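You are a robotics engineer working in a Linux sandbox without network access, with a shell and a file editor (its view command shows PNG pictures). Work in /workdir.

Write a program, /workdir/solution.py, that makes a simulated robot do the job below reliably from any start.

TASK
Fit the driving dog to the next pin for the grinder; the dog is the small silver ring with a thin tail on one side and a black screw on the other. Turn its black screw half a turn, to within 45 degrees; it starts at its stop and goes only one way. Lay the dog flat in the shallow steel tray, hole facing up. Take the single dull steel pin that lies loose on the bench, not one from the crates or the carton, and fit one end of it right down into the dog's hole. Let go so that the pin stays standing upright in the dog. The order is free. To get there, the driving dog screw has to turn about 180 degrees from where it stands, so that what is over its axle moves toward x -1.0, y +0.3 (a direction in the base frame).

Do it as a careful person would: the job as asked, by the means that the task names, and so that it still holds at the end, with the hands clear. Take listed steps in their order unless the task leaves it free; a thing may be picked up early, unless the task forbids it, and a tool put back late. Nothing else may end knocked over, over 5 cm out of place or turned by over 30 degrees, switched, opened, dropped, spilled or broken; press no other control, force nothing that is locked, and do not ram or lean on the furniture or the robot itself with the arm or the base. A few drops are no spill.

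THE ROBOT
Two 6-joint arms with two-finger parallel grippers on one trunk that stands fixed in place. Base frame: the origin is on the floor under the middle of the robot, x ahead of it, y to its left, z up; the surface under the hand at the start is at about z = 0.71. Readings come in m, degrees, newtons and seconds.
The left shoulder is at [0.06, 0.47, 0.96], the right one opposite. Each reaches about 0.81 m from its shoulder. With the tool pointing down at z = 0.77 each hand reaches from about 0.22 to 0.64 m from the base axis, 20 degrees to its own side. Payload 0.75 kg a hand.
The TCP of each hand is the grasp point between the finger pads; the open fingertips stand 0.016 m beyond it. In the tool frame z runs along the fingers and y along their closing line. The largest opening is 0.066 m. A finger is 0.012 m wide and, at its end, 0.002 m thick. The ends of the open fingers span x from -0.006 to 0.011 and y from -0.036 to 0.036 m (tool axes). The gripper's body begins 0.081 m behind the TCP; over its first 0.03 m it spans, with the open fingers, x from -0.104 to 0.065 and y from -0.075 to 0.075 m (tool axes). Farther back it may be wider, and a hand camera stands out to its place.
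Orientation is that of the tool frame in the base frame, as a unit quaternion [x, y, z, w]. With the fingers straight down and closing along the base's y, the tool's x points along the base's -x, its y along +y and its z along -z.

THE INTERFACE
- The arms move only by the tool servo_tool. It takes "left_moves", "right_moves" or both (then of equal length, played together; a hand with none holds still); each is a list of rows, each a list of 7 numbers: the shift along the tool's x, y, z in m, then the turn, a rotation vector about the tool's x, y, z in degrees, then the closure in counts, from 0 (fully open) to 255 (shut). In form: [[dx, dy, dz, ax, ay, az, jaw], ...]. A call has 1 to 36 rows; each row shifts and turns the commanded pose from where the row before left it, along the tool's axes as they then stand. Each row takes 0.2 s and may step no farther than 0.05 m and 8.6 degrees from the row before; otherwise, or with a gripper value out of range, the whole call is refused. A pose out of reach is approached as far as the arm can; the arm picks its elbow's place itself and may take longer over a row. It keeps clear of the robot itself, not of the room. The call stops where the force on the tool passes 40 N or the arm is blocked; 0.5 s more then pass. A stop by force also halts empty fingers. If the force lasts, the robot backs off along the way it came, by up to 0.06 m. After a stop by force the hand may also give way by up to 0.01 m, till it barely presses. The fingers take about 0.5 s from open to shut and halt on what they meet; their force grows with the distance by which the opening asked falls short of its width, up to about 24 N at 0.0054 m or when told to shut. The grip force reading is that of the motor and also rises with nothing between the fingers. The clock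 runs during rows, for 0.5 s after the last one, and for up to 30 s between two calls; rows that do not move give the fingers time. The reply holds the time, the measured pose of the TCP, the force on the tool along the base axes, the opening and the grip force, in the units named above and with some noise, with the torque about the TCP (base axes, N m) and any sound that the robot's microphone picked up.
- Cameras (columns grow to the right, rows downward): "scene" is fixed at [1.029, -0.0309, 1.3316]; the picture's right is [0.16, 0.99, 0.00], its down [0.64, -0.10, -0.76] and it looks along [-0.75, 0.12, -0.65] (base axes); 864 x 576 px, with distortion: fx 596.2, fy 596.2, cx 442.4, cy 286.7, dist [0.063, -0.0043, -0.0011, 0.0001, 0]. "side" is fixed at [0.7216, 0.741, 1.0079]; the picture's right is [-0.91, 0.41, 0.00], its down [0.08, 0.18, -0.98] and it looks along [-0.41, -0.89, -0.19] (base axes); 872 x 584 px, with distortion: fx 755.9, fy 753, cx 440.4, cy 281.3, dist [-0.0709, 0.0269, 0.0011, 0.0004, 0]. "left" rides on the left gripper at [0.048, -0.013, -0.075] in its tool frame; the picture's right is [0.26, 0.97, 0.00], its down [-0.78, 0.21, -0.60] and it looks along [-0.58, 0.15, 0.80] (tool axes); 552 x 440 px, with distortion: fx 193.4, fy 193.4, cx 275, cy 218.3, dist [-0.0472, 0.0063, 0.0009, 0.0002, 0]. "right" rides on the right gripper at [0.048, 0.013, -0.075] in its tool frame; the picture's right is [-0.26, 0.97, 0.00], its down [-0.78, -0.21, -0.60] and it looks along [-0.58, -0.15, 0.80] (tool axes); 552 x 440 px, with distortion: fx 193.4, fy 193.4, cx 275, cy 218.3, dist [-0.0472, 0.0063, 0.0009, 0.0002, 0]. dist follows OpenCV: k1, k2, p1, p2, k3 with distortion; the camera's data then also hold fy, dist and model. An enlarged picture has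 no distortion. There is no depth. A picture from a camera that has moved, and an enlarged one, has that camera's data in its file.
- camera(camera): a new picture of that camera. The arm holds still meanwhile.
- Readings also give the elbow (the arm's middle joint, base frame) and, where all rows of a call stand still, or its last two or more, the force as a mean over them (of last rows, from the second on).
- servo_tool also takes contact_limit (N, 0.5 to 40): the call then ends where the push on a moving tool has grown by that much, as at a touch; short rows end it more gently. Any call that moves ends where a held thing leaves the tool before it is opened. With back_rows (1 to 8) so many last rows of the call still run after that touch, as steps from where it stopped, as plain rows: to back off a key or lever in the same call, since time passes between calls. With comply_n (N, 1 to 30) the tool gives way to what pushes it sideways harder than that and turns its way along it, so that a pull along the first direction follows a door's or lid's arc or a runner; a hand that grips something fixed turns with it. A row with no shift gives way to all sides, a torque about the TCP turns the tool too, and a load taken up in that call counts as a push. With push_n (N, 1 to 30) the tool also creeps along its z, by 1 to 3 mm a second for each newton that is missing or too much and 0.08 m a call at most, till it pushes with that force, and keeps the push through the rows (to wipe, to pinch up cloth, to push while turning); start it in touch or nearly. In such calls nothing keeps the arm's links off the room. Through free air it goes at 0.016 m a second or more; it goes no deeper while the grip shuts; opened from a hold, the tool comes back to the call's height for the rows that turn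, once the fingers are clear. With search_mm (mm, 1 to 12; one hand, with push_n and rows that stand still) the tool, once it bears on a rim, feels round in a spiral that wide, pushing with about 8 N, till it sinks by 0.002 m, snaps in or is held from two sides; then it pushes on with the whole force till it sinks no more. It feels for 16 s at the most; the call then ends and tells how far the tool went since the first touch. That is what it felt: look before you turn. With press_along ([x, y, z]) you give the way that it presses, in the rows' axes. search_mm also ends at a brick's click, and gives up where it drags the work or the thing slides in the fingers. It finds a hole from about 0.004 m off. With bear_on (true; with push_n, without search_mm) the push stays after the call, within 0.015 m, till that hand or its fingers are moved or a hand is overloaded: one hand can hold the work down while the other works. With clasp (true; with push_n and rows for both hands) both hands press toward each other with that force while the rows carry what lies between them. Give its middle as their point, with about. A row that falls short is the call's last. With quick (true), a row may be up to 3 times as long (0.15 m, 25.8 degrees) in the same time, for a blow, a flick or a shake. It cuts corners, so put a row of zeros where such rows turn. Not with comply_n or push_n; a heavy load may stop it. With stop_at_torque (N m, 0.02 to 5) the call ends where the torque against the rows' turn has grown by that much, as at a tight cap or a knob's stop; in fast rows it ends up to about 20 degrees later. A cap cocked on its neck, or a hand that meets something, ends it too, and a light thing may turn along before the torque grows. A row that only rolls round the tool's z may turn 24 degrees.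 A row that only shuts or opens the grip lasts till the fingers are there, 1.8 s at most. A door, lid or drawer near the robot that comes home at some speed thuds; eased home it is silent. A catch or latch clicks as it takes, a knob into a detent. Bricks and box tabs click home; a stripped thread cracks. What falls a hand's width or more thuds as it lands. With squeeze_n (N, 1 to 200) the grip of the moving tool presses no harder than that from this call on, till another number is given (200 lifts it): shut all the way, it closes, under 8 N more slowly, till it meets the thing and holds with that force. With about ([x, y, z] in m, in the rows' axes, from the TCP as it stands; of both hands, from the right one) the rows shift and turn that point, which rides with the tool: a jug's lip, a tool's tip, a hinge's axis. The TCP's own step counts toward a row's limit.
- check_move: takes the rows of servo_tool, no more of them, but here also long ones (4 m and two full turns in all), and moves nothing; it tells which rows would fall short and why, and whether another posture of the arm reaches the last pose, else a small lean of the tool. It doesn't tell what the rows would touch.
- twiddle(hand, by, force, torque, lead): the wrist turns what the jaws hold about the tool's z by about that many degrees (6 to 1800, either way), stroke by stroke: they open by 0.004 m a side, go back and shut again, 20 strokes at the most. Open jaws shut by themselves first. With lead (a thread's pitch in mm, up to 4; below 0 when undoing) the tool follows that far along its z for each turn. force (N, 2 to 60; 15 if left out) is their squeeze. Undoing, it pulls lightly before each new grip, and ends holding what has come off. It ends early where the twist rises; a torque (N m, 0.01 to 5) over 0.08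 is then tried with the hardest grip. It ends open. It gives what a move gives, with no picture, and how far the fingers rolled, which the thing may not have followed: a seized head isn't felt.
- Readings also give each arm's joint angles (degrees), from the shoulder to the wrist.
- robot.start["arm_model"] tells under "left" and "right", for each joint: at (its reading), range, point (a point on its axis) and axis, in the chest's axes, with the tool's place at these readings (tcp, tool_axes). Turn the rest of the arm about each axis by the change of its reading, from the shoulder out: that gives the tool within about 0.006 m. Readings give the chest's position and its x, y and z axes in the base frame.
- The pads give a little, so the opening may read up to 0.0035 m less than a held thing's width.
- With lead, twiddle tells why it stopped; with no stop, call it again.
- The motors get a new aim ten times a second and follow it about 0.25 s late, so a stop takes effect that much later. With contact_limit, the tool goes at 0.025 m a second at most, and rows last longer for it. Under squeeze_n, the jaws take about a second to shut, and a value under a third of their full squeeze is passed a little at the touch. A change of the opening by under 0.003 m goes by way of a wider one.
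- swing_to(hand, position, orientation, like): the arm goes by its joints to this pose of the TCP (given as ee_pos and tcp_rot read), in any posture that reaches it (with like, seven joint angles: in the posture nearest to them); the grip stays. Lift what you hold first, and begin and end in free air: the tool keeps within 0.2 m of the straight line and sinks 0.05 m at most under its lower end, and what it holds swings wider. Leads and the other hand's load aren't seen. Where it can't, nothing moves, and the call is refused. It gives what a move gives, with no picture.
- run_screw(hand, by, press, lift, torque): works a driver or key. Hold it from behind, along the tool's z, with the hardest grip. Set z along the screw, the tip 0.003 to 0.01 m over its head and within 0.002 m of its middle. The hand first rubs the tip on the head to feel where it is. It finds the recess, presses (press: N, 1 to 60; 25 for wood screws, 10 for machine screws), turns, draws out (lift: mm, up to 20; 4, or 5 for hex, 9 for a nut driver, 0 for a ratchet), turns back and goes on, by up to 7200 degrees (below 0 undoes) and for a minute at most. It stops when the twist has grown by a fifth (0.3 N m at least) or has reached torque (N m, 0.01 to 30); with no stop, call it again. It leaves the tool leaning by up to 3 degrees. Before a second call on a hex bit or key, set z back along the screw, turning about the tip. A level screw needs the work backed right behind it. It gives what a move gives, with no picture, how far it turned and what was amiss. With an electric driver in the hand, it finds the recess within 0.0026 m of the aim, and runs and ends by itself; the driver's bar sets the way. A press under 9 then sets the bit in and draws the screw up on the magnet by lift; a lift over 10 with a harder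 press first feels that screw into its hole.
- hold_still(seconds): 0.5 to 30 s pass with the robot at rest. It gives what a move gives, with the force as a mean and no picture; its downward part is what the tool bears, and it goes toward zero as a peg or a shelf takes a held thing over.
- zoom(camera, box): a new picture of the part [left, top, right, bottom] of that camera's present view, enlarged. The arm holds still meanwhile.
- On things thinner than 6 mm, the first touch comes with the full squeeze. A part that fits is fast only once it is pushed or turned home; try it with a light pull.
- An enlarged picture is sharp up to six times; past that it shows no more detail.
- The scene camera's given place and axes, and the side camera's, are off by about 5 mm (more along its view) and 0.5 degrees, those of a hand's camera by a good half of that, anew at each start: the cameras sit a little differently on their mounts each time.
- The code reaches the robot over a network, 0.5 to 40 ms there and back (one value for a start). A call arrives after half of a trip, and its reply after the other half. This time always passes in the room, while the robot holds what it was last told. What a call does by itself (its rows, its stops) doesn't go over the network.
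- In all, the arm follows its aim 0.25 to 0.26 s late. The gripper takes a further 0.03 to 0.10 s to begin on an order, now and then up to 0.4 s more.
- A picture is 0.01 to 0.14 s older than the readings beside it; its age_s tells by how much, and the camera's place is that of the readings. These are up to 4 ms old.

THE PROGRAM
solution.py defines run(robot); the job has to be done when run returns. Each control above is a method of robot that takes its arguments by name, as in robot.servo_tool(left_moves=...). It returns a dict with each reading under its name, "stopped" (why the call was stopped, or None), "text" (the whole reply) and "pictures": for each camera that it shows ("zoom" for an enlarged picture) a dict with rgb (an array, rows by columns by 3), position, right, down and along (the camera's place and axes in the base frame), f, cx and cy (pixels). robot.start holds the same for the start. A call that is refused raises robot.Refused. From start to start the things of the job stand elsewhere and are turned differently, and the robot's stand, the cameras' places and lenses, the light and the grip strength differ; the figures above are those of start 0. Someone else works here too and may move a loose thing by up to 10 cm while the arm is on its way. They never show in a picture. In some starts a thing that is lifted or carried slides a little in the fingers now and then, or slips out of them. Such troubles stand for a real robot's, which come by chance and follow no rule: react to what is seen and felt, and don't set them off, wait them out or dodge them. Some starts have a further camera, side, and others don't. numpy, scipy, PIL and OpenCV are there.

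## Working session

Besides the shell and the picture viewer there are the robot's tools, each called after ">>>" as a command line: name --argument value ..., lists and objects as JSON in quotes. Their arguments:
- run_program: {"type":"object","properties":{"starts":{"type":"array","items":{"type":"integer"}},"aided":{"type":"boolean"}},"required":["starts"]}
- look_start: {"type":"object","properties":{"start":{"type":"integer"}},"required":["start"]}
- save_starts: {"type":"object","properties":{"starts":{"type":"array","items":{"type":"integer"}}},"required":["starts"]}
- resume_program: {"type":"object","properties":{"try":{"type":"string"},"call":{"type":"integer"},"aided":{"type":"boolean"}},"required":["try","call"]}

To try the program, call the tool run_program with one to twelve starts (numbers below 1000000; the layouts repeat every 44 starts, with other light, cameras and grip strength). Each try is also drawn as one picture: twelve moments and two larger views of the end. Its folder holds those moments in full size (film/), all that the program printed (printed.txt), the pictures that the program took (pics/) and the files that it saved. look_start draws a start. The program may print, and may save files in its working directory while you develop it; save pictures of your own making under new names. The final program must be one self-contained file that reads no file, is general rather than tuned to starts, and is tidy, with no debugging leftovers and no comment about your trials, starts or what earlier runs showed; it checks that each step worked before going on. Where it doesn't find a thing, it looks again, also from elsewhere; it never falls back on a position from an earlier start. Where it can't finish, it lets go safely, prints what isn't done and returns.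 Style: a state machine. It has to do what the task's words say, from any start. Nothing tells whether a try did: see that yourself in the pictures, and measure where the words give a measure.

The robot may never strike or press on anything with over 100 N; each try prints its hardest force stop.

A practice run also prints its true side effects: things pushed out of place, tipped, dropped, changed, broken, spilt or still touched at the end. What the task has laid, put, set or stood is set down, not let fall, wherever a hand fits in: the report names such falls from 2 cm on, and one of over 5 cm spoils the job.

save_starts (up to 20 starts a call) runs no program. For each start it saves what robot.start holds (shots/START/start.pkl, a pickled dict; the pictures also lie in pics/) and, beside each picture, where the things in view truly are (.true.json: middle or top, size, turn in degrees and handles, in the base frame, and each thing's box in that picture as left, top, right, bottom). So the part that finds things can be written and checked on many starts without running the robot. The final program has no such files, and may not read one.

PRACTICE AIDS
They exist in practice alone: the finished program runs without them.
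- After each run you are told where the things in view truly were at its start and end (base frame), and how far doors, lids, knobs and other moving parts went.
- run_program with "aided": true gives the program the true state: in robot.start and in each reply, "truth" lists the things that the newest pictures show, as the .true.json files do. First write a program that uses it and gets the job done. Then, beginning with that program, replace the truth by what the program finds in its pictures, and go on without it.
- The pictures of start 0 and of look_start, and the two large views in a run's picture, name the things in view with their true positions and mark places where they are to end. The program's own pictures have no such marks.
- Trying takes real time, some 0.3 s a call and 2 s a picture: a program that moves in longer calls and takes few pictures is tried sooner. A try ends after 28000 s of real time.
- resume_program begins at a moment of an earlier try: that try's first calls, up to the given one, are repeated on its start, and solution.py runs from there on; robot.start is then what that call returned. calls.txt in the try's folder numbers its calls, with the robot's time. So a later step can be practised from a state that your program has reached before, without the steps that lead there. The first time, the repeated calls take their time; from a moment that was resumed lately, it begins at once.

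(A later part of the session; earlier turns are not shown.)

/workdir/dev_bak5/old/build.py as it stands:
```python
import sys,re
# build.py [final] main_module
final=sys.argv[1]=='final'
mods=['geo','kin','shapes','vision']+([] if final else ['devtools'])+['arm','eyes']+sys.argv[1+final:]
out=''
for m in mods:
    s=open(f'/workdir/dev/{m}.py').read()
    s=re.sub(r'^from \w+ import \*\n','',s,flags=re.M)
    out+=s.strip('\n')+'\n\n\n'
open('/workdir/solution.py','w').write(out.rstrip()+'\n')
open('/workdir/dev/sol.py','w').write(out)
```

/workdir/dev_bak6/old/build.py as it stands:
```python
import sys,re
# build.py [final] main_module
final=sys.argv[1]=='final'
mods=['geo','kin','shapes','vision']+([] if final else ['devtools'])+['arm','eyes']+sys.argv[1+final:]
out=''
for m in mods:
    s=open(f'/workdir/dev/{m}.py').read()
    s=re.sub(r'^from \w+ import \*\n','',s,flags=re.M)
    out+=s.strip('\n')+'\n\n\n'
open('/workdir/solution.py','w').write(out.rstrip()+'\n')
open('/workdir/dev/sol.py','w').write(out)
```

```bash
cd /workdir/dev; python3 build.py final; cd ..; cp solution.py final_v3.py; wc solution.py; awk 'length>120' solution.py; python3 -m pyflakes solution.py 2>&1 | head; sed -n 1,420p solution.py
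```

```text
 1730 10170 84635 solution.py
python3.13: No module named pyflakes
"""Fit the driving dog to the loose pin.

One hand takes the dog by its tail and holds it out low over the bench, and the other gives the screw half a turn.
The dog is laid in the tray. Then the pin is taken, stood up, rubbed down into the hole and let go.

The things are found by matching their edges in the pictures, and each sighting also corrects the arms' readings.
Grips, places and ways are chosen by reach and clearance. Job, at the end of the file, is the state machine:

    PREPARE > SURVEY > CHOOSE, which goes by what is done and what is held:
        REACH > GRIP                  take the thing that is wanted next
        SET_ASIDE                     put it where a hand can get a better grip
        OFFER_SCREW > TURN_SCREW
        LAY_DOG
        AIM_PIN > LINE_UP > ENTER > SEAT > RELEASE > INSPECT (> RETAKE > SEAT) > FINISH

A step that fails its check leads to RECOVER and from there back to SURVEY; too many failures lead to GIVE_UP.
Units are metres and degrees unless told otherwise, and poses are 4 x 4 matrices.
"""

import math
from collections import Counter, namedtuple
from contextlib import suppress
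from enum import Enum
from itertools import product

import cv2
import numpy as np
from scipy.spatial import ConvexHull
from scipy.spatial.transform import Rotation

# --------------------------------------------------------------------------- geometry

EX, EY, EZ = np.eye(3)


def unit(v):
    v = np.asarray(v, float)
    return v / np.maximum(np.linalg.norm(v, axis=-1, keepdims=True), 1e-12)


def pose(position=(0, 0, 0), axes=None):
    T = np.eye(4)
    T[:3, 3] = position
    if axes is not None:
        T[:3, :3] = axes
    return T


def turn(degrees, about=(0, 0, 0)):
    """The turn by a rotation vector, in degrees, about a point."""
    R = cv2.Rodrigues(np.radians(np.asarray(degrees, float)))[0]
    return pose(about - R @ about, R)


def inv(T):
    return pose(-T[:3, :3].T @ T[:3, 3], T[:3, :3].T)


def apply(T, points):
    return np.asarray(points) @ T[:3, :3].T + T[:3, 3]


def apply_each(poses, points):
    return points @ np.swapaxes(poses[..., :3, :3], -1, -2) + poses[..., None, :3, 3]


def rotvec(T):
    return Rotation.from_matrix(T[:3, :3]).as_rotvec(degrees=True)


def gap(A, B):
    """Distance (m) and angle (degrees) between two poses."""
    return np.linalg.norm(A[:3, 3] - B[:3, 3]), np.linalg.norm(rotvec(inv(A) @ B))


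def offset(A, B):
    """The shift (mm) and the turn (degrees) from A to B, along the base axes."""
    return np.r_[1000 * (B[:3, 3] - A[:3, 3]), rotvec(B @ inv(A))]


def blend(A, B, s):
    T = A @ turn(s * rotvec(inv(A) @ B))
    T[:3, 3] = A[:3, 3] + s * (B[:3, 3] - A[:3, 3])
    return T


def angle(a, b):
    return np.degrees(np.arccos(np.clip(unit(a) @ unit(b), -1, 1)))


def swing(a, b, about=(0, 0, 0)):
    """The shortest turn that takes direction a to direction b."""
    return turn(unit(np.cross(a, b)) * angle(a, b), about)


def flat(x, y, z, yaw):
    return pose((x, y, z)) @ turn(yaw * EZ)


def heading(v):
    return np.degrees(np.arctan2(v[1], v[0]))


def raised(T, height):
    return pose(height * EZ) @ T


def backed(T, distance):
    return T @ pose(-distance * EZ)


def wrap(degrees):
    return (degrees + 180) % 360 - 180


# --------------------------------------------------------------------------- kinematics


class Chain:
    """Waist, shoulder, elbow and a three-axis wrist. The bias is what the joints truly add to their readings."""

    TOOL = np.array([[0., 0, 1], [0, 1, 0], [-1, 0, 0]])
    MOVING = [0, 1, 3, 4, 5, 6]

    def __init__(self, model, chest):
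        point = np.array(model["point"]) + chest
        upper = point[3] - point[1]
        self.shoulder = point[1]
        self.upper = np.linalg.norm(upper)
        self.crook = angle(upper, EZ) * np.sign(np.cross(EZ, upper) @ model["axis"][1]) - model["at"][1]
        self.fore = np.linalg.norm(point[5] - point[3])
        self.hand = np.linalg.norm(np.array(model["tcp"]) + chest - point[5])
        mirror = np.sign(model["axis"][0][2])
        self.sign = np.array([mirror, 1, 1, mirror, 1, mirror])
        self.low, self.high = np.array(model["range"])[self.MOVING].T
        self.bias = np.zeros(6)

    def frames(self, joints):
        """The tool's pose, and each joint's place and axis."""
        q = (joints + self.bias) * self.sign + (0, self.crook - 90, -self.crook, 0, 0, 0)
        R, place, places, axes = np.eye(3), self.shoulder, [], []
        links = (0, self.upper, self.fore, 0, 0, self.hand)
        for value, axis, link in zip(np.radians(q), (EZ, EY, EY, EX, EY, EX), links):
            places.append(place)
            axes.append(R @ axis)
            R = R @ cv2.Rodrigues(value * axis)[0]
            place = place + link * R[:, 0]
        return pose(place, R @ self.TOOL), np.array(places), np.array(axes) * self.sign[:, None]

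    def forward(self, joints):
        return self.frames(joints)[0]

    def jacobian(self, joints, point=None):
        """Millimetres and degrees of a point on the tool for a degree of each joint."""
        T, places, axes = self.frames(joints)
        levers = (T[:3, 3] if point is None else point) - places
        return np.vstack([1000 * np.radians(np.cross(axes, levers).T), axes.T])

    def inverse(self, T):
        """Both wrist postures for each tool pose, whatever the joints' ranges; too far a pose gets a straight elbow."""
        x, y, z = np.moveaxis(T[..., :3, 3] - self.hand * T[..., :3, 2] - self.shoulder, -1, 0)
        span = np.sqrt(x * x + y * y + z * z)
        cosine = np.clip((span ** 2 - self.upper ** 2 - self.fore ** 2) / (2 * self.upper * self.fore), -1, 1)
        waist, bend = np.arctan2(y, x), np.arccos(cosine)
        lean = np.arccos(z / span) - np.arctan2(self.fore * np.sin(bend), self.upper + self.fore * cosine)
        cw, sw, cf, sf = np.cos(waist), np.sin(waist), np.cos(lean + bend), np.sin(lean + bend)
        forearm = np.array([[cw * sf, sw * sf, cf], [-sw, cw, 0 * cw], [-cw * cf, -sw * cf, sf]])
        W = np.einsum("ij...,...jk->ik...", forearm, T[..., :3, :3] @ self.TOOL.T)
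        wrist = [np.arctan2(W[1, 0], -W[2, 0]), np.arccos(np.clip(W[0, 0], -1, 1)), np.arctan2(W[0, 1], W[0, 2])]
        q = np.degrees(np.stack([waist, lean, bend] + wrist, -1)) + (0, -self.crook, self.crook, 0, 0, 0)
        flipped = q * (1, 1, 1, 1, -1, 1) + (0, 0, 0, 180, 0, 180)
        return wrap(np.stack([q, flipped], -2) * self.sign - self.bias)

    def room(self, joints):
        """Degrees left to the nearest end of a range; a nearly straight elbow and a folded wrist count as ends."""
        ends = np.minimum(joints - self.low, self.high - joints).min(axis=-1)
        return np.min([ends, (joints[..., 2] - self.crook - 8) / 3, 102 - abs(joints[..., 4])], axis=0)

    def follow(self, T, joints):
        """The joints near the given ones that come closest to a pose."""
        q = joints.copy()
        for _ in range(12):
            miss, J = offset(self.forward(q), T), self.jacobian(q)
            step = np.linalg.solve(J.T @ J + 0.002 * np.eye(6), J.T @ miss + 0.002 * (joints - q))
            q = q + step * min(1, 12 / max(abs(step).max(), 1e-9))
            if abs(step).max() < 0.005:
                break
        return q

    def carry(self, place, joints):
        """The joints that bring the tool toward a place while the wrist stays as it is."""
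        q = joints.copy()
        for _ in range(6):
            miss, J = 1000 * (place - self.forward(q)[:3, 3]), self.jacobian(q)[:3, :3]
            step = np.linalg.solve(J.T @ J + 0.3 * np.eye(3), J.T @ miss)
            q[:3] += step * min(1, 20 / max(abs(step).max(), 1e-9))
            q[2] = max(q[2], min(joints[2], self.crook + 20))
            if abs(step).max() < 0.2:
                break
        return q


# --------------------------------------------------------------------------- shapes


def segment(a, b, count):
    """Sample points along a straight edge, each with its tangent."""
    a, b = np.asarray(a, float), np.asarray(b, float)
    s = (np.arange(count)[:, None] + 0.5) / count
    return np.hstack([a + s * (b - a), np.tile(unit(b - a), (count, 1))])


def circle(axis, at, radius, count):
    """Sample points round an axis through the origin, each with its tangent."""
    phase = np.linspace(0, 2 * np.pi, count, endpoint=False)[:, None]
    spoke = np.cos(phase) * EY + np.sin(phase) * np.cross(axis, EY)
    return np.hstack([at * axis + radius * spoke, np.cross(axis, spoke)])


def flanks(axis, start, end, radius, count, eye):
    """The two lines that bound a cylinder as seen from the eye."""
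    across = eye - (eye @ axis) * axis
    ratio = radius / max(np.linalg.norm(across), radius)
    front = unit(across)
    side = np.cross(axis, front) * np.sqrt(1 - ratio ** 2)
    feet = [radius * (ratio * front + sign * side) for sign in (-1, 1)]
    return np.vstack([segment(foot + start * axis, foot + end * axis, count) for foot in feet])


def corners(xs, ys, zs):
    return np.array([(x, y, z) for x in xs for y in ys for z in zs], float)


class Solid:
    """A convex body, as the half-spaces that bound it."""

    def __init__(self, planes):
        self.planes = planes

    @classmethod
    def around(cls, points):
        return cls(np.unique(ConvexHull(points).equations.round(7), axis=0))

    @classmethod
    def box(cls, *spans):
        low, high = np.sort(spans).T
        return cls(np.column_stack([np.vstack([np.eye(3), -np.eye(3)]), np.r_[-high, low]]))

    @classmethod
    def rod(cls, axis, start, end, radius, bevel=0.0):
        rings = [(start, radius - bevel), (start + bevel, radius), (end - bevel, radius), (end, radius - bevel)]
        return cls.around(np.vstack([circle(axis, at, r, 20)[:, :3] for at, r in rings])).grown(-0.0001)

    def moved(self, T):
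        return Solid(self.planes @ inv(T))

    def grown(self, margin):
        return Solid(self.planes - (0, 0, 0, margin))

    def hides(self, eye, points):
        outside = points @ self.planes[:, :3].T + self.planes[:, 3]
        rate = (eye - points) @ self.planes[:, :3].T + 1e-12
        cut = -outside / rate
        return np.where(rate < 0, cut, 0).max(axis=1, initial=0) < np.where(rate > 0, cut, 1).min(axis=1, initial=1)


class Shape:
    """A thing known by its edges."""

    def weights(self, points):
        """What an edge counts at each sample; it is negative where there should be none."""
        return np.ones(len(points))

    def merit(self, points, support):
        return support.mean()


class Dog(Shape):
    """Origin in the middle of the ring, x toward the screw, z along the hole."""

    name = "dog"
    RING, REST, WEIGHT = 0.017, 0.007, 0.9
    TAIL, TAIL_END = 0.0035, -0.050
    HEAD, HEAD_START, HEAD_END = 0.0067, 0.023, 0.034
    period, yaw_step, SURE = 360, 8, 0.4
    bounds = corners((TAIL_END, HEAD_END), (-RING, RING), (-REST, REST))
    solids = [Solid.rod(EZ, -REST, REST, RING, 0.001), Solid.rod(EX, TAIL_END, HEAD_START, TAIL - 0.0005),
              Solid.rod(EX, HEAD_START, HEAD_END, HEAD - 0.0003)]
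    boxes = [Solid.box((-RING, RING), (-RING, RING), (-REST, REST)),
             Solid.box((TAIL_END, HEAD_END), (-HEAD, HEAD), (-HEAD, HEAD))]
    core = np.vstack([circle(EZ, 0, RING, 12), segment((TAIL_END - 0.004, 0, 0), (HEAD_END + 0.006, 0, 0), 10)])[:, :3]
    rims = np.vstack([circle(EZ, s * z, r, n) for s in (-1, 1) for z, r, n in
                      ((0.007, 0.016, 36), (0.006, 0.017, 36), (0.007, 0.007, 20))]
                     + [circle(EX, TAIL_END, TAIL - 0.0005, 8), circle(EX, HEAD_START, HEAD - 0.0002, 18),
                        circle(EX, HEAD_END, HEAD - 0.0002, 18)])
    halo = np.vstack([segment((-0.06, s * 0.018, 0), (-0.03, s * 0.018, 0), 3) for s in (-1, 1)]
                     + [segment((-0.03, s * 0.04, 0), (0.05, s * 0.04, 0), 6) for s in (-1, 1)]
                     + [segment((x, -0.012, 0), (x, 0.012, 0), 4) for x in (-0.066, 0.054)])[:, :3]

    def edges(self, eye):
        return np.vstack([self.rims, flanks(EZ, -0.006, 0.006, self.RING, 5, eye),
                          flanks(EX, self.TAIL_END + 0.001, -self.RING, self.TAIL, 12, eye),
                          flanks(EX, self.HEAD_START, self.HEAD_END, self.HEAD, 6, eye)])


class Pin(Shape):
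    """Origin in the middle, x along the pin."""

    name = "pin"
    HALF, REST, WEIGHT = 0.075, 0.006, 1.3
    period, yaw_step, SURE = 180, 1.5, 0.36
    bounds = corners((-HALF, HALF), (-REST, REST), (-REST, REST))
    solids = [Solid.rod(EX, -HALF, HALF, REST, 0.001)]
    boxes = [Solid.box((-HALF, HALF), (-REST, REST), (-REST, REST))]
    core = np.outer(np.linspace(-HALF, HALF, 16), EX)
    rims = np.vstack([circle(EX, s * x, r, 20) for s in (-1, 1) for x, r in ((0.075, 0.005), (0.074, 0.006))])
    halo = np.vstack([segment((-0.08, y, 0), (0.08, y, 0), 6) for y in (-0.03, -0.02, 0.02, 0.03)]
                     + [segment((x, -0.012, 0), (x, 0.012, 0), 6) for x in (-0.092, 0.092)])[:, :3]

    def edges(self, eye):
        parts = ((0, 0.074, 18), (0.079, 0.092, 6))
        sides = [flanks(EX, s * a, s * b, self.REST, n, eye) for a, b, n in parts for s in (-1, 1)]
        return np.vstack([self.rims] + sides)

    def weights(self, points):
        return np.where(abs(points[:, 0]) < self.HALF + 0.001, 1, -2)

    def merit(self, points, support):
        """Its own stripes and any long edge match the flanks, so the poorer end counts as much as all the rest."""
        real = self.weights(points) > 0
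        whole = support[real].sum() / max(real.sum(), 20)
        ends = [support[near & real].mean() - support[near & ~real].sum() / 12
                for near in (points[:, 0] < -0.0735, points[:, 0] > 0.0735) if (near & real).sum() > 6]
        return (whole + min(ends, default=whole)) / 2


class Tray(Shape):
    """Origin in the middle of the rim, x along the long side."""

    name = "tray"
    LONG, WIDE, WALL, REST, FLOOR = 0.1, 0.065, 0.003, 0.025, 0.003
    PROFILE = np.array([(0.3, -0.3), (2.6, -0.3), (0.5, -24), (3.2, -21.8), (6.2, -22)]) / 1000
    period, yaw_step, SURE = 180, 1.5, 0.42
    bounds = core = corners((-LONG, LONG), (-WIDE, WIDE), (-REST, 0))
    boxes = [Solid.box((-LONG, LONG), (WIDE - WALL, WIDE), (-REST, 0)),
             Solid.box((LONG - WALL, LONG), (-WIDE, WIDE), (-REST, 0))]
    boxes += [wall.moved(turn(180 * EZ)) for wall in boxes]
    solids = [part.grown(-0.0008) for part in boxes + [Solid.box((-LONG, LONG), (-WIDE, WIDE), (-REST, FLOOR - REST))]]
    halo = circle(EZ, 0, 1, 24)[:, :3] * (0.17, 0.135, 0)

    def edges(self, eye):
        lines = []
        for inset, z in self.PROFILE:
            x, y = self.LONG - inset, self.WIDE - inset
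            for s in (-1, 1):
                lines += [segment((0.008 - x, s * y, z), (x - 0.008, s * y, z), 14),
                          segment((s * x, 0.008 - y, z), (s * x, y - 0.008, z), 10)]
        return np.vstack(lines)

    def depth_inside(self, points):
        """How far points, in the tray's frame, lie within its walls."""
        return (np.array([self.LONG, self.WIDE]) - self.WALL - abs(points[..., :2])).min(axis=-1)


class Fingers(Shape):
    """The two fingers at a given opening, in the tool frame."""

    TIP = np.array([(-1.3, -0.25, 16), (8.5, -0.15, 16.2), (8.5, 1.35, 16.2), (-1.3, 1.35, 16)]) / 1000
    KNEE = np.array([(-17, 4.1, -28), (17.8, 2.75, -28), (17.8, 19.9, -28), (-17, 19.9, -28)]) / 1000
    ROOT = corners((-0.029, 0.027), (0.007, 0.026), (-0.044, -0.056))
    PARTS = [Solid.around(np.vstack([TIP, KNEE])), Solid.around(np.vstack([KNEE, ROOT]))]

    def __init__(self, opening):
        self.sides = [pose((0, s * opening / 2, 0), np.diag([1, s, 1])) for s in (-1, 1)]
        self.solids = [part.grown(-0.0003).moved(side) for part in self.PARTS for side in self.sides]
        self.bounds = corners((-0.008, 0.012), (-opening / 2 - 0.006, opening / 2 + 0.006), (0, 0.016))

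    def edges(self, eye):
        lines = [(self.TIP[0], self.TIP[1], 8)] + [(a, a + 0.5 * (b - a), 12) for a, b in zip(self.TIP, self.KNEE)]
        return np.vstack([segment(apply(side, a), apply(side, b), n) for a, b, n in lines for side in self.sides])

    def skin(self):
        points = np.vstack([*np.linspace(self.TIP, self.KNEE, 7), self.ROOT[::2]])
        return np.vstack([apply(side, points) for side in self.sides])


DOG, PIN, TRAY = Dog(), Pin(), Tray()


# --------------------------------------------------------------------------- vision

Fit = namedtuple("Fit", "pose quality seen covariance")
DOWNWARD = np.diag([1., -1, -1])
BINS = 12
BENCH, STAND_FRONT = 0.71, 0.175
BROAD, NARROW = (6, 4, 3, 2, 1.5, 1, 0.8), (2, 1.5, 1.2, 1, 0.8)


class View:
    """A picture with its camera, and the solids known to stand in the camera's way."""

    def __init__(self, image, frame, focus, centre, lens=(0, 0, 0, 0, 0), screens=()):
        self.image, self.frame, self.lens, self.screens = image, frame, lens, list(screens)
        self.focus, self.centre = np.asarray(focus, float), np.asarray(centre, float)
        self.size = np.array(image.shape[1::-1])
        self.slopes = {}

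    @classmethod
    def of(cls, picture):
        axes = Rotation.from_matrix(np.column_stack([picture[k] for k in ("right", "down", "along")])).as_matrix()
        return cls(np.asarray(picture["rgb"], np.float32), pose(picture["position"], axes),
                   (picture["f"], picture.get("fy", picture["f"])), (picture["cx"], picture["cy"]),
                   picture.get("dist", (0, 0, 0, 0, 0)))

    @property
    def eye(self):
        return self.frame[:3, 3]

    def project(self, points):
        local = (points - self.eye) @ self.frame[:3, :3]
```

```bash
cd /workdir; sed -n 420,660p solution.py
```

```text
        local = (points - self.eye) @ self.frame[:3, :3]
        x, y = np.moveaxis(local[..., :2] / np.maximum(local[..., 2:], 1e-3), -1, 0)
        k1, k2, p1, p2, k3 = self.lens
        r = np.minimum(x * x + y * y, 4)
        gain = 1 + r * (k1 + r * (k2 + r * k3)) + 2 * p1 * np.clip(y, -2, 2) + 2 * p2 * np.clip(x, -2, 2)
        return np.stack([x * gain + p2 * r, y * gain + p1 * r], -1) * self.focus + self.centre

    def holds(self, pixels, border=3):
        return ((pixels > border) & (pixels < self.size - 1 - border)).all(axis=-1)

    def flattened(self, axes, middle, half, step):
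        """The picture redrawn on the plane through a point, at so many metres a pixel."""
        half = np.ceil(np.asarray(half) / step)
        grid = np.stack(np.meshgrid(np.arange(-half[0], half[0] + 1), np.arange(-half[1], half[1] + 1)), -1)
        source = self.project(middle + step * grid @ axes[:, :2].T).astype(np.float32)
        shrink = step * self.focus[0] / np.linalg.norm(middle - self.eye)
        image = cv2.GaussianBlur(self.image, (0, 0), max(0.3, 0.4 * shrink))
        local = (middle - self.eye) @ axes
        return View(cv2.remap(image, source, None, cv2.INTER_CUBIC, borderMode=cv2.BORDER_REPLICATE),
                    pose(self.eye, axes), [local[2] / step] * 2, half - local[:2] / step, screens=self.screens)

    def from_above(self, height, step):
        return self.flattened(DOWNWARD, np.array([0.47, 0, BENCH + height]), (0.45, 0.8), step)

    def slope(self, blur):
        """The picture's gradients, in units of what a plain surface shows."""
        if blur not in self.slopes:
            image = cv2.GaussianBlur(self.image, (0, 0), blur)
            gx, gy = (cv2.Scharr(image, -1, *order) / 32 for order in ((1, 0), (0, 1)))
            plain = np.percentile(np.sqrt((gx[::3, ::3] ** 2 + gy[::3, ::3] ** 2).sum(-1)), 35) + 0.25
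            self.slopes[blur] = gx / plain, gy / plain
        return self.slopes[blur]

    def edge_maps(self):
        """For each direction, how surely an edge facing that way passes each pixel."""
        gx, gy = self.slope(0.8)
        maps = []
        for phase in np.arange(BINS) * np.pi / BINS:
            c, s = math.cos(phase), math.sin(phase)
            across = contrast(gx, gy, c, s)
            beside = [cv2.warpAffine(across, np.float32([[1, 0, k * c], [0, 1, k * s]]), across.shape[::-1])
                      for k in (-1, 1)]
            ridge = certainty(across) * (across > 0.9 * np.maximum(*beside))
            ridge = cv2.dilate(ridge, cv2.getStructuringElement(cv2.MORPH_CROSS, (3, 3)))
            maps.append(cv2.GaussianBlur(ridge, (0, 0), 0.9))
        return maps

    def outline(self, model, T):
        """A model's visible edge samples: own points, pixels and normals, and the share not screened off."""
        eye = apply(inv(T), self.eye)
        edges = model.edges(eye)
        for solid in model.solids:
            edges = edges[~solid.hides(eye, edges[:, :3])]
        points = apply(T, edges[:, :3])
        pixels = self.project(points)
        free = self.holds(pixels)
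        for solid in self.screens:
            free &= ~solid.hides(self.eye, points)
        along = unit(self.project(points + 1e-4 * edges[:, 3:] @ T[:3, :3].T) - pixels)
        return edges[free, :3], pixels[free], along[free, ::-1] * (1, -1), free.mean()

    def crossings(self, pixels, normals, reach, blur):
        """Where edges cross each normal within reach, and how surely; soft ones, like shadows, count little."""
        steps = np.arange(-reach - 2, reach + 3, dtype=float)
        line = pixels[:, None] + steps[:, None] * normals[:, None]
        aside = blur * 2 * normals[:, None, ::-1] * (1, -1)
        lines = [(line + k * aside).astype(np.float32) for k in (-1, 0, 1)]
        gx, gy = (sum(cv2.remap(g, each, None, cv2.INTER_CUBIC) for each in lines) / 3 for g in self.slope(blur))
        profile = contrast(gx, gy, normals[:, 0, None, None], normals[:, 1, None, None])
        early, before, here, after, late = (profile[:, k:k + 2 * reach + 1] for k in range(5))
        peak = (here > before) & (here >= after)
        where = steps[2:-2] + peak * 0.5 * (after - before) / np.maximum(2 * here - before - after, 1e-6)
        return where, peak * certainty(1.3 * (here - np.minimum(early, late)))


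def contrast(gx, gy, c, s):
    across, along = (np.sqrt(np.einsum("...k,...k", g, g)) for g in (gx * c + gy * s, gy * c - gx * s))
    return np.maximum(across - along, 0) * (along < 0.5 * across)


def certainty(strength):
    return strength ** 2 / (strength ** 2 + 7)


def search(view, model, guesses, reach, keep, crowding=0.0):
    """Slide each guess over a flattened view; the best-matching poses with their scores."""
    step = ((guesses[0][:3, 3] - view.eye) @ view.frame[:3, 2]) / view.focus[0]
    r = int(np.ceil(reach / step))
    maps = [np.pad(m, r) for m in view.edge_maps()]
    clutter = np.max(maps, axis=0)
    found = []
    for T in guesses:
        points, pixels, normals, seen = view.outline(model, T)
        weights = model.weights(points).astype(np.float32)
        if (weights > 0).sum() < 12:
            continue
        bins = np.round(np.arctan2(normals[:, 1], normals[:, 0]) * BINS / np.pi).astype(int) % BINS
        score = np.zeros((2 * r + 1, 2 * r + 1), np.float32)
        for (u, v), k, weight in zip(np.round(pixels).astype(int), bins, weights):
            score += weight * maps[k][v:v + 2 * r + 1, u:u + 2 * r + 1]
        score *= seen ** 0.3 / (weights > 0).sum()
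        if crowding:
            halo = view.project(apply(T, model.halo))
            for u, v in np.round(halo[view.holds(halo)]).astype(int):
                score -= crowding / len(halo) * clutter[v:v + 2 * r + 1, u:u + 2 * r + 1]
        _, best, _, where = cv2.minMaxLoc(score)
        depth = (T[:3, 3] - view.eye) @ view.frame[:3, 2]
        found.append((best, pose(view.frame[:3, :2] @ (np.array(where) - r) * depth / view.focus[0]) @ T))
    return sorted(found, key=lambda item: -item[0])[:keep]


def refine(view, model, T, prior, spread, widths):
    """Pull a pose onto the picture's edges. The spread (mm and degrees, own axes) ties it to the prior."""
    tie = 1 / np.asarray(spread, float) ** 2
    nudges = [pose(1e-4 * e) for e in np.eye(3)] + [turn(0.1 * e) for e in np.eye(3)]
    for width in widths:
        points, pixels, normals, seen = view.outline(model, T)
        if len(points) < 12:
            return Fit(T, 0.0, seen, np.diag(1 / tie))
        where, sure = view.crossings(pixels, normals, int(2.5 * width + 1), 1.8 if width > 2 else 1.0)
        J = np.column_stack([10 * ((view.project(apply(T @ n, points)) - pixels) * normals).sum(1) for n in nudges])
        away = offset(np.eye(4), inv(prior) @ T)
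        step = np.zeros(6)
        for _ in range(4):
            pull = sure * np.exp(-0.5 * ((where - (J @ step)[:, None]) / width) ** 2)
            support = pull.max(axis=1)
            pull = pull ** 2 / ((pull ** 2).sum(axis=1, keepdims=True) + 0.08) / (1 + width ** 2)
            pull[model.weights(points) < 0] = 0
            covariance = np.linalg.inv((J.T * pull.sum(1)) @ J + np.diag(tie))
            step = covariance @ (J.T @ (pull * where).sum(1) - tie * away)
        T = T @ pose(step[:3] / 1000) @ turn(step[3:])
    to_base = np.kron(np.eye(2), T[:3, :3])
    return Fit(T, float(model.merit(points, support)), seen, to_base @ covariance @ to_base.T)


def locate(view, model, guess, spread, reach, yaws=(0,)):
    """Find a model within reach of a guess."""
    middle = guess[:3, 3]
    ray = unit(middle - view.eye)
    axes = (swing(view.frame[:3, 2], ray) @ view.frame)[:3, :3]
    size = np.linalg.norm(model.bounds, axis=1).max()
    coarse = view.flattened(axes, middle, [1.5 * size + reach] * 2, max(size / 110, reach / 120))
    scatter = np.random.default_rng(0).uniform(-1.6, 1.6, (180 // len(yaws), 6)) * spread
    scatter[0] = 0
    guesses = [pose(ray * (ray @ guess[:3, :3] @ d[:3]) / 1000) @ guess @ turn(yaw * EZ) @ turn(d[3:])
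               for yaw in yaws for d in scatter]

    def best_from(starts):
        priors = [guess @ turn(heading((inv(guess) @ T)[:3, 0]) * EZ) if len(yaws) > 1 else guess for T in starts]
        fits = [refine(view, model, T, prior, spread, widths)
                for T, prior in zip(starts, priors) for widths in (BROAD, NARROW)]
        return max(fits, key=lambda fit: fit.quality * fit.seen ** 0.2)

    fit = best_from([guess] + [T for _, T in search(coarse, model, guesses, reach, 4)])
    for _ in range(3):
        T, quality = fit.pose, fit.quality
        shaken = [T @ turn(sign * min(spread[k], 2) * np.eye(3)[k - 3]) for k in (4, 5) for sign in (-1, 1)]
        shaken += [turn(degrees * ray, apply(T, end * EX)) @ T for degrees in (-1, 1) for end in (-size, size)]
        shaken += [pose(aside * unit(np.cross(ray, T[:3, 0]))) @ T for aside in (-0.0036, -0.0018, 0.0018, 0.0036)]
        shaken += [pose(sign * 0.025 * (middle - view.eye)) @ T for sign in (-1, 0, 1)]
        fit = best_from(shaken + [pose(T[:3, 3], guess[:3, :3])] + [T @ turn(180 * EZ)] * (len(yaws) > 1))
        if fit.quality < quality + 0.02:
            break
    return fit


def candidates(view, model, count=4):
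    """The likeliest separate places of a thing lying on the bench, with their scores."""
    places = corners((0.25, 0.45, 0.65), np.arange(-0.4, 0.5, 0.2), [BENCH + model.REST])
    guesses = [flat(*place, yaw) for place in places for yaw in np.arange(0, model.period, model.yaw_step)]
    level = view.from_above(model.REST, 0.0015)
    level.screens = []
    chosen = []
    for score, T in search(level, model, guesses, 0.1, 400, crowding=0.8):
        apart = all(gap(T, other)[0] > 0.04 for _, other in chosen)
        if apart and T[0, 3] > STAND_FRONT + 0.03 and view.outline(model, T)[3] > 0.6:
            chosen.append((score, T))
        if len(chosen) == count:
            break
    return chosen


def red_bins(view):
    """Boxes round whatever is red and stands tall on the bench."""
    step, red = 0.005, True
    for height in (0.075, 0.01):
        level = view.from_above(height, step)
        red = red & (level.image[..., 0] > 12 + 1.8 * level.image[..., 1:].max(axis=-1))
    boxes = []
    for outline in cv2.findContours(red.astype(np.uint8), cv2.RETR_EXTERNAL, cv2.CHAIN_APPROX_SIMPLE)[0]:
        if cv2.contourArea(outline) * step ** 2 > 0.002:
            ground = level.eye[:2] + (outline[:, 0] - level.centre) * (step, -step)
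            (x, y), (long, wide), yaw = cv2.minAreaRect(ground.astype(np.float32))
            box = Solid.box((-long / 2, long / 2), (-wide / 2, wide / 2), (0, 0.12))
            boxes.append(box.grown(0.012).moved(flat(x, y, BENCH, yaw)))
    return boxes


def consensus(facts):
    """The point that agrees best with planes (normal, distance, error), paying little heed to those that stand out."""
    normals, values, errors = facts[:, :3], facts[:, 3], facts[:, 4]
    weights = 1 / errors
    for tolerance in np.geomspace(40, 2, 12):
        point = np.linalg.lstsq(normals * weights[:, None], values * weights, rcond=None)[0]
        weights = 1 / np.hypot(errors, (normals @ point - values) / tolerance)
    return point


# --------------------------------------------------------------------------- arms

WIDEST = 0.066


class Setback(Exception):
    """A step did not work out; the state machine takes stock and goes on from what it finds."""


class Arm:
    """Moves one soft arm. A joint sags under weight, and slides only when its aim leads it by enough."""

    LEAD = np.array([0.16, 0.38, 0.38, 0.2, 0.23, 0.12])
    LEARNING = np.array([0.1, 0.3, 0.15, 0.1, 0.12, 0.05])
    HULL = np.vstack([corners((-0.03, 0.03), np.linspace(-0.078, 0.078, 5), (-0.072, -0.1)),
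                      corners([0.065], (-0.028, 0.028), (-0.068, -0.1)),
                      corners((-0.07, -0.106), (-0.027, 0.027), [-0.082]),
                      corners([-0.125], (-0.027, 0.027), (-0.11, -0.14))])

    def __init__(self, robot, side):
        self.robot, self.side = robot, side
        self.chain = Chain(robot.start["arm_model"][side], np.array(robot.start["chest position"]))
        self.trim, self.lead = np.array([0.03, 0.12, 0, 0, 0, 0]), self.LEAD
        self.jaw = 0
        self.partner = self.aim = self.load = self.grasp = None
        self.read(robot.start)
        self.mount = inv(self.pose) @ View.of(robot.start["pictures"][side]).frame

    @property
    def pose(self):
        return self.chain.forward(self.joints)

    @property
```

```bash
cd /workdir; sed -n 785,1080p solution.py
```

```text
    def set_opening(self, width):
        self.jaw = int(np.clip(round(255 * (1 - width / WIDEST)), 0, 255))
        self.play([self.aim_for(self.joints) if self.aim is None else self.aim] * 3)

    def withdraw(self, distance):
        """Let go, back off along the fingers and open wide."""
        self.load = None
        self.set_opening(self.opening + 0.016)
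        self.line(backed(self.pose, distance))
        self.set_opening(WIDEST)


# --------------------------------------------------------------------------- looking


class World:
    """A Kalman filter over the joints' biases, the scene camera's error, the bench's height and what rests on it."""

    SLOTS = {"left": slice(0, 6), "right": slice(6, 12), "scene": slice(12, 18), "bench": slice(18, 19),
             DOG: slice(19, 22), PIN: slice(22, 25), TRAY: slice(25, 28)}
    JOINT_DOUBT = [1.5, 0.8, 1.2, 2.5, 2.0, 2.5]

    def __init__(self, arms, scene):
        self.arms, self.scene = arms, scene.frame
        self.doubt = np.diag(np.array(self.JOINT_DOUBT * 2 + [9] * 3 + [0.6] * 3 + [2] + [300] * 9) ** 2)
        self.bench = BENCH
        self.resting, self.vacated, self.letdowns, self.bins = {}, [], [], red_bins(scene)
        for side, arm in arms.items():
            H = np.zeros((3, len(self.doubt)))
            H[:, self.SLOTS[side]] = arm.chain.jacobian(arm.joints)[:3]
            self.absorb(H, np.zeros(3), 36 * np.eye(3))

    @property
    def hole(self):
        return apply(self.resting[DOG], DOG.REST * EZ)

    @property
    def screw(self):
        """The heading from the dog's hole to its screw."""
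        return heading(self.resting[DOG][:3, 0])

    def camera(self, name):
        return self.scene if name == "scene" else self.arms[name].pose @ self.arms[name].mount

    def boxes(self, *without):
        return [box.moved(T) for model, T in self.resting.items() if model not in without for box in model.boxes]

    def beyond_known(self, points):
        """How far points lie outside the part of the bench that the things have shown to be there."""
        known = np.vstack([apply(T, 0.6 * model.bounds) for model, T in self.vacated + list(self.resting.items())])
        sides = ConvexHull(known[:, :2]).equations
        return (points[..., :2] @ sides[:, :2].T + sides[:, 2]).max(axis=-1)

    def in_tray(self, points, slack=0.0):
        return TRAY in self.resting and TRAY.depth_inside(apply(inv(self.resting[TRAY]), points)).min() > -slack

    def lying(self, model, T):
        """The pose of a thing lying flat beneath a given one."""
        floor = TRAY.FLOOR if model is not TRAY and self.in_tray(T[:3, 3]) else 0
        return flat(T[0, 3], T[1, 3], self.bench + floor + model.REST, heading(T[:3, 0]))

    def assume(self, model, T, doubt=300):
        slot = self.SLOTS[model]
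        self.doubt[slot], self.doubt[:, slot] = 0, 0
        self.doubt[slot, slot] = doubt ** 2 * np.eye(3)
        self.resting[model] = T

    def forget(self, model):
        self.letdowns.append((model, self.resting.pop(model)))

    def distrust(self, camera, model, T):
        """What speaks against a find: it was given up there before, or it shows in line with something else."""
        eye = self.camera(camera)[:3, 3]
        beyond = eye + 1.5 * (apply(T, model.core) - eye)
        in_line = np.any([box.grown(0.003).hides(eye, beyond) for box in self.boxes(model) + self.bins], axis=0)
        again = sum(other is model and gap(T, before)[0] < 0.03 for other, before in self.letdowns)
        return 0.1 * again + 0.25 * in_line.mean() ** 2

    def absorb(self, H, miss, noise):
        gain = self.doubt @ H.T @ np.linalg.inv(H @ self.doubt @ H.T + noise)
        keep = np.eye(len(gain)) - gain @ H
        self.doubt = keep @ self.doubt @ keep.T + gain @ noise @ gain.T
        change = {name: (gain @ miss)[slot] for name, slot in self.SLOTS.items()}
        for side, arm in self.arms.items():
            arm.chain.bias += change[side]
        self.scene = pose(change["scene"][:3] / 1000) @ turn(change["scene"][3:], self.scene[:3, 3]) @ self.scene
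        self.bench += change["bench"][0] / 1000
        for model, T in self.resting.items():
            x, y, yaw = change[model]
            self.resting[model] = pose(np.array([x, y, change["bench"][0]]) / 1000) @ T @ turn(yaw * EZ)

    def leverage(self, camera, model, place):
        """How the filter's unknowns show in a camera's sighting of a thing."""
        H = np.zeros((6, len(self.doubt)))
        if camera == "scene":
            lever = np.radians(np.cross(np.eye(3), 1000 * (place - self.scene[:3, 3])).T)
            H[:, self.SLOTS[camera]] = np.block([[np.eye(3), lever], [np.zeros((3, 3)), np.eye(3)]])
        else:
            H[:, self.SLOTS[camera]] = self.arms[camera].chain.jacobian(self.arms[camera].joints, place)
        H[[0, 1, 5], self.SLOTS[model]] = -np.eye(3)
        H[2, self.SLOTS["bench"]] = -1
        return H

    def scatter(self, camera, model):
        """By how many millimetres and degrees a camera may see a resting thing off its believed pose."""
        H = self.leverage(camera, model, self.resting[model][:3, 3])
        spread = np.sqrt(np.diag(H @ self.doubt @ H.T))
        return 3 + spread[:3].max(), 0.5 + spread[3:5].max()

    def sight(self, camera, model, fit):
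        """Take in a sighting of a thing that lies flat. False, and nothing changes, if it can't be lying so."""
        ray = 1000 * (fit.pose - self.camera(camera))[:3, 3]
        noise = 4 * fit.covariance + np.diag([0.8] * 3 + [0.4] * 3) ** 2
        noise[:3, :3] += 0.008 ** 2 * np.outer(ray, ray)
        if model is TRAY:
            noise *= 5 / fit.seen ** 2
        if model is PIN:
            noise[3:, 3:] += 1e4 * np.outer(fit.pose[:3, 0], fit.pose[:3, 0])
        H = self.leverage(camera, model, fit.pose[:3, 3])
        before = self.doubt.copy(), dict(self.resting)
        self.doubt[self.SLOTS[camera], self.SLOTS[camera]] += 0.08 ** 2 * np.eye(6)
        for moved in [False] * (model in self.resting) + [True] * bool(fit.seen > 0.7):
            if moved:
                self.assume(model, self.lying(model, fit.pose))
            miss = offset(fit.pose, self.resting[model])
            surprise = miss @ np.linalg.solve(H @ self.doubt @ H.T + noise, miss)
            if surprise < (16 if moved else 30):
                self.absorb(H, miss, noise)
                return True
        self.doubt, self.resting = before
        return False


class Eyes:
    """Takes pictures and finds the things in them."""

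    def __init__(self, robot, arms, world):
        self.robot, self.arms, self.world = robot, arms, world
        self.wide = {name: View.of(robot.start["pictures"][name]) for name in ("scene", "left", "right")}

    @property
    def loads(self):
        return [arm.load for arm in self.arms.values()]

    def screens(self, *without):
        fingers = [solid.moved(arm.pose) for arm in self.arms.values() for solid in Fingers(arm.opening).solids]
        loads = [box.moved(arm.held) for arm in self.arms.values() if arm.load and arm.load not in without
                 for box in arm.load.boxes]
        return [solid.grown(0.0008) for solid in fingers + loads + self.world.boxes(*without)]

    def covers(self, camera, points):
        """The share of some points that lie in a camera's field."""
        wide = self.wide[camera]
        wide.frame = self.world.camera(camera)
        return wide.holds(wide.project(points)).mean()

    def zoom(self, camera, points, margin):
        """An enlarged picture of some points with a margin (m) round them."""
        wide = self.wide[camera]
        wide.frame = self.world.camera(camera)
        pixels = wide.project(points)
        pad = margin * wide.focus / max((points.mean(axis=0) - wide.eye) @ wide.frame[:3, 2], 0.03)
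        low, high = np.clip([pixels.min(axis=0) - pad, pixels.max(axis=0) + pad], 0, wide.size)
        size = wide.size * np.clip(((high - low) / wide.size).max(), 1 / 7, 0.99)
        low = np.clip((low + high - size) / 2, 0, wide.size - size)
        reply = self.robot.zoom(camera=camera, box=[int(v) for v in (*low, *(low + size))])
        view = View.of(reply["pictures"]["zoom"])
        view.frame = wide.frame
        return view

    def fit_mount(self, arm):
        """Place a hand's camera by the fingertips in its picture."""
        fingers = Fingers(arm.opening)
        view = self.zoom(arm.side, apply(arm.pose, fingers.bounds), 0.012)
        fit = locate(view, fingers, arm.pose, (3, 3, 3, 0.3, 0.3, 0.3), 0.01)
        if fit.quality > 0.5:
            arm.mount = inv(fit.pose) @ view.frame
        return fit.quality > 0.5

    def examine(self, camera, model, guess, millimetres, degrees, any_yaw=False):
        """The fit of a thing near a guess in an enlarged picture, or None if it doesn't show there."""
        if self.covers(camera, apply(guess, model.bounds)) < 0.4:
            return None
        reach = 0.012 + 0.002 * millimetres
        view = self.zoom(camera, apply(guess, model.bounds), reach)
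        view.screens = self.screens(model)
        spread = [millimetres] * 3 + [0.01 if model is PIN else degrees, degrees, degrees if model in self.loads else 3]
        fit = locate(view, model, guess, spread, reach, yaws=range(0, 360, 12) if any_yaw else (0,))
        behind_fingers = camera in self.arms and self.arms[camera].load is model
        return fit if fit.quality > model.SURE and fit.seen > (0.1 if behind_fingers else 0.3) else None

    def look(self, camera, model):
        """Whether a thing lies about where it is believed to; the sighting is taken in."""
        fit = self.examine(camera, model, self.world.resting[model], *self.world.scatter(camera, model), model is DOG)
        return bool(fit) and self.world.sight(camera, model, fit)

    def find(self, camera, models):
        """Search all of the bench that a camera shows."""
        view = View.of(self.robot.camera(camera=camera)["pictures"][camera])
        millimetres, degrees = (14, 0.8) if camera == "scene" else (10, 2.5)
        for model in models:
            view.frame, view.screens = self.world.camera(camera), self.screens(model)
            rated = []
            for score, guess in candidates(view, model):
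                if fit := self.examine(camera, model, guess, millimetres, degrees, model is DOG):
                    trust = fit.quality - model.SURE - self.world.distrust(camera, model, fit.pose)
                    if trust > 0:
                        rated.append((score + trust, fit))
                    if trust > 0.15 and fit.seen > 0.8:
                        break
            for _, fit in sorted(rated, key=lambda item: -item[0]):
                if self.world.sight(camera, model, fit):
                    break

    def gauge(self, pin, end, doubt):
        """The standing pin's pose against the dog, by all cameras that show both. The doubt (mm) is that of one end."""
        dog, expected = self.world.resting[DOG], apply(pin, end * EX)
        facts = [(*normal, 0, error / 1000) for normal, error in zip(np.eye(3), doubt)]
        planes = [0.15 * pin[:3, 1], 0.15 * pin[:3, 2]]
        for camera in self.wide:
            if self.covers(camera, np.array([self.world.hole, expected])) < 1:
                continue
            view = self.zoom(camera, np.vstack([apply(dog, DOG.bounds), apply(pin, np.outer((0.03, end), EX))]), 0.014)
            screens = self.screens(PIN, DOG)
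            screens += [box for arm in self.arms.values() if arm.side != camera for box in arm.boxes()[1:]]
            view.screens = screens + [PIN.solids[0].moved(pin)]
            ring = locate(view, DOG, dog, (6, 6, 6, 1, 1, 6), 0.018)
            astray = pose((ring.pose - dog)[:3, 3])
            view.screens = screens + [box.moved(ring.pose) for box in DOG.boxes]
            stick = locate(view, PIN, astray @ pin, (*doubt[::-1], 0.01, 2, 2), 0.002 * max(doubt))
            view.screens = screens + [PIN.solids[0].grown(0.0005).moved(stick.pose)]
            ring = refine(view, DOG, ring.pose, ring.pose, (2, 2, 2, 0.5, 0.5, 2), NARROW)
            if stick.quality < 0.4 or ring.quality < 0.35 or min(stick.seen, ring.seen) < 0.25:
                continue
            ray, eye = apply(stick.pose, end * EX) - view.eye, view.eye + (dog - ring.pose)[:3, 3]
            across, pixel = unit(np.cross(stick.pose[:3, 0], ray)), np.linalg.norm(ray) / view.focus[0]
            for normal, error in ((across, 0.00005 + 0.4 * pixel), (unit(np.cross(ray, across)), 0.0002 + pixel)):
                facts.append((*normal, normal @ (eye - expected), error))
            planes.append(across)
        if len(planes) < 3:
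            return None
        axis = np.linalg.svd(np.array(planes))[2][-1]
        shift = consensus(np.array(facts))
        return pose(shift) @ swing(pin[:3, 0], axis * np.sign(axis @ pin[:3, 0]), expected) @ pin


# --------------------------------------------------------------------------- planning

Grips = namedtuple("Grips", "width poses holds cost")
Choice = namedtuple("Choice", "cost index joints")
Pick = namedtuple("Pick", "cost arm model grip width working joints")
SPARE = 0.01
LIFT = 0.04
LEAN = 14
ENDS = ((0, 1), (180, -1))


def squared(model, grasp):
    """A thing's pose in the hand once the pads have rolled it square. The pin's +x end is on the camera's side."""
    x = grasp[:3, 0] * (np.sign(grasp[0, 0]) if model is PIN else 1)
    z = unit(np.cross(EY, x)) * np.sign(x[0])
    return pose(grasp[:3, 3], np.column_stack([x, np.cross(z, x), z]))


def grip_table(model, width, rows):
    """The tool's poses on a lying thing, with the fingertips just off the ground; and the same once it is held."""
    poses, skin = [], Fingers(width + SPARE / 2).skin()
    for bearing, tilt, lean, along, _ in rows:
        T = turn(bearing * EZ) @ turn(lean * EX) @ turn((180 - tilt) * EY) @ pose((-0.0025, 0, -0.009))
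        poses.append(pose((along, 0, 0.0012 - model.REST - apply(T, skin)[:, 2].min())) @ T)
    holds = [inv(squared(model, inv(T))) for T in poses]
    return Grips(width, np.array(poses), np.array(holds), np.array(rows)[:, -1])


# Working grips suit the job's next step; shifting grips only serve to put a thing where one of those can be had.
# The dog is best held by its tail: pads that slide off the round ring would flick it away.
WORKING = {
    DOG: grip_table(DOG, 2 * DOG.TAIL, [
        (0, tilt, lean, -0.03, abs(tilt - 40) / 14 + (lean / 8) ** 2)
        for tilt, lean in product((20, 30, 40, 50), range(-16, 17, 8))]),
    PIN: grip_table(PIN, 2 * PIN.REST, [
        (end, tilt, lean, way * along, (30 + tilt) / 8 + abs(lean) / 6 + 50 * (along + 0.008))
        for (end, way), tilt, lean, along in product(ENDS, (-30, -22, -15), range(-16, 17, 8), (-0.008, 0.01, 0.025))]),
}
SHIFTING = {
    DOG: [grip_table(DOG, 2 * DOG.TAIL, [
        (end, way * tilt, lean, tilt / 5000 - 0.035, abs(tilt) / 60 + (lean / 8) ** 2)
        for (end, way), tilt, lean in product(ENDS, (-30, -15, 0, 15), range(-16, 17, 8))]),
          grip_table(DOG, 2 * DOG.RING, [
        (end + aside, tilt, 0, 0, 8 + abs(aside) / 30 + abs(tilt - 20) / 40)
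        for end, aside, tilt in product((0, 180), range(-30, 31, 15), (-20, 0, 15, 30, 45, 55))])],
    PIN: [grip_table(PIN, 2 * PIN.REST, [
        (end, tilt, lean, along, abs(tilt) / 60 + (lean / 8) ** 2 + (along / 0.019) ** 2)
        for end, tilt, lean, along in product((0, 180), (-30, -15, 0, 15, 30, 45, 55), range(-24, 25, 8),
                                              (-0.05, -0.025, 0, 0.025, 0.05))])],
}
```

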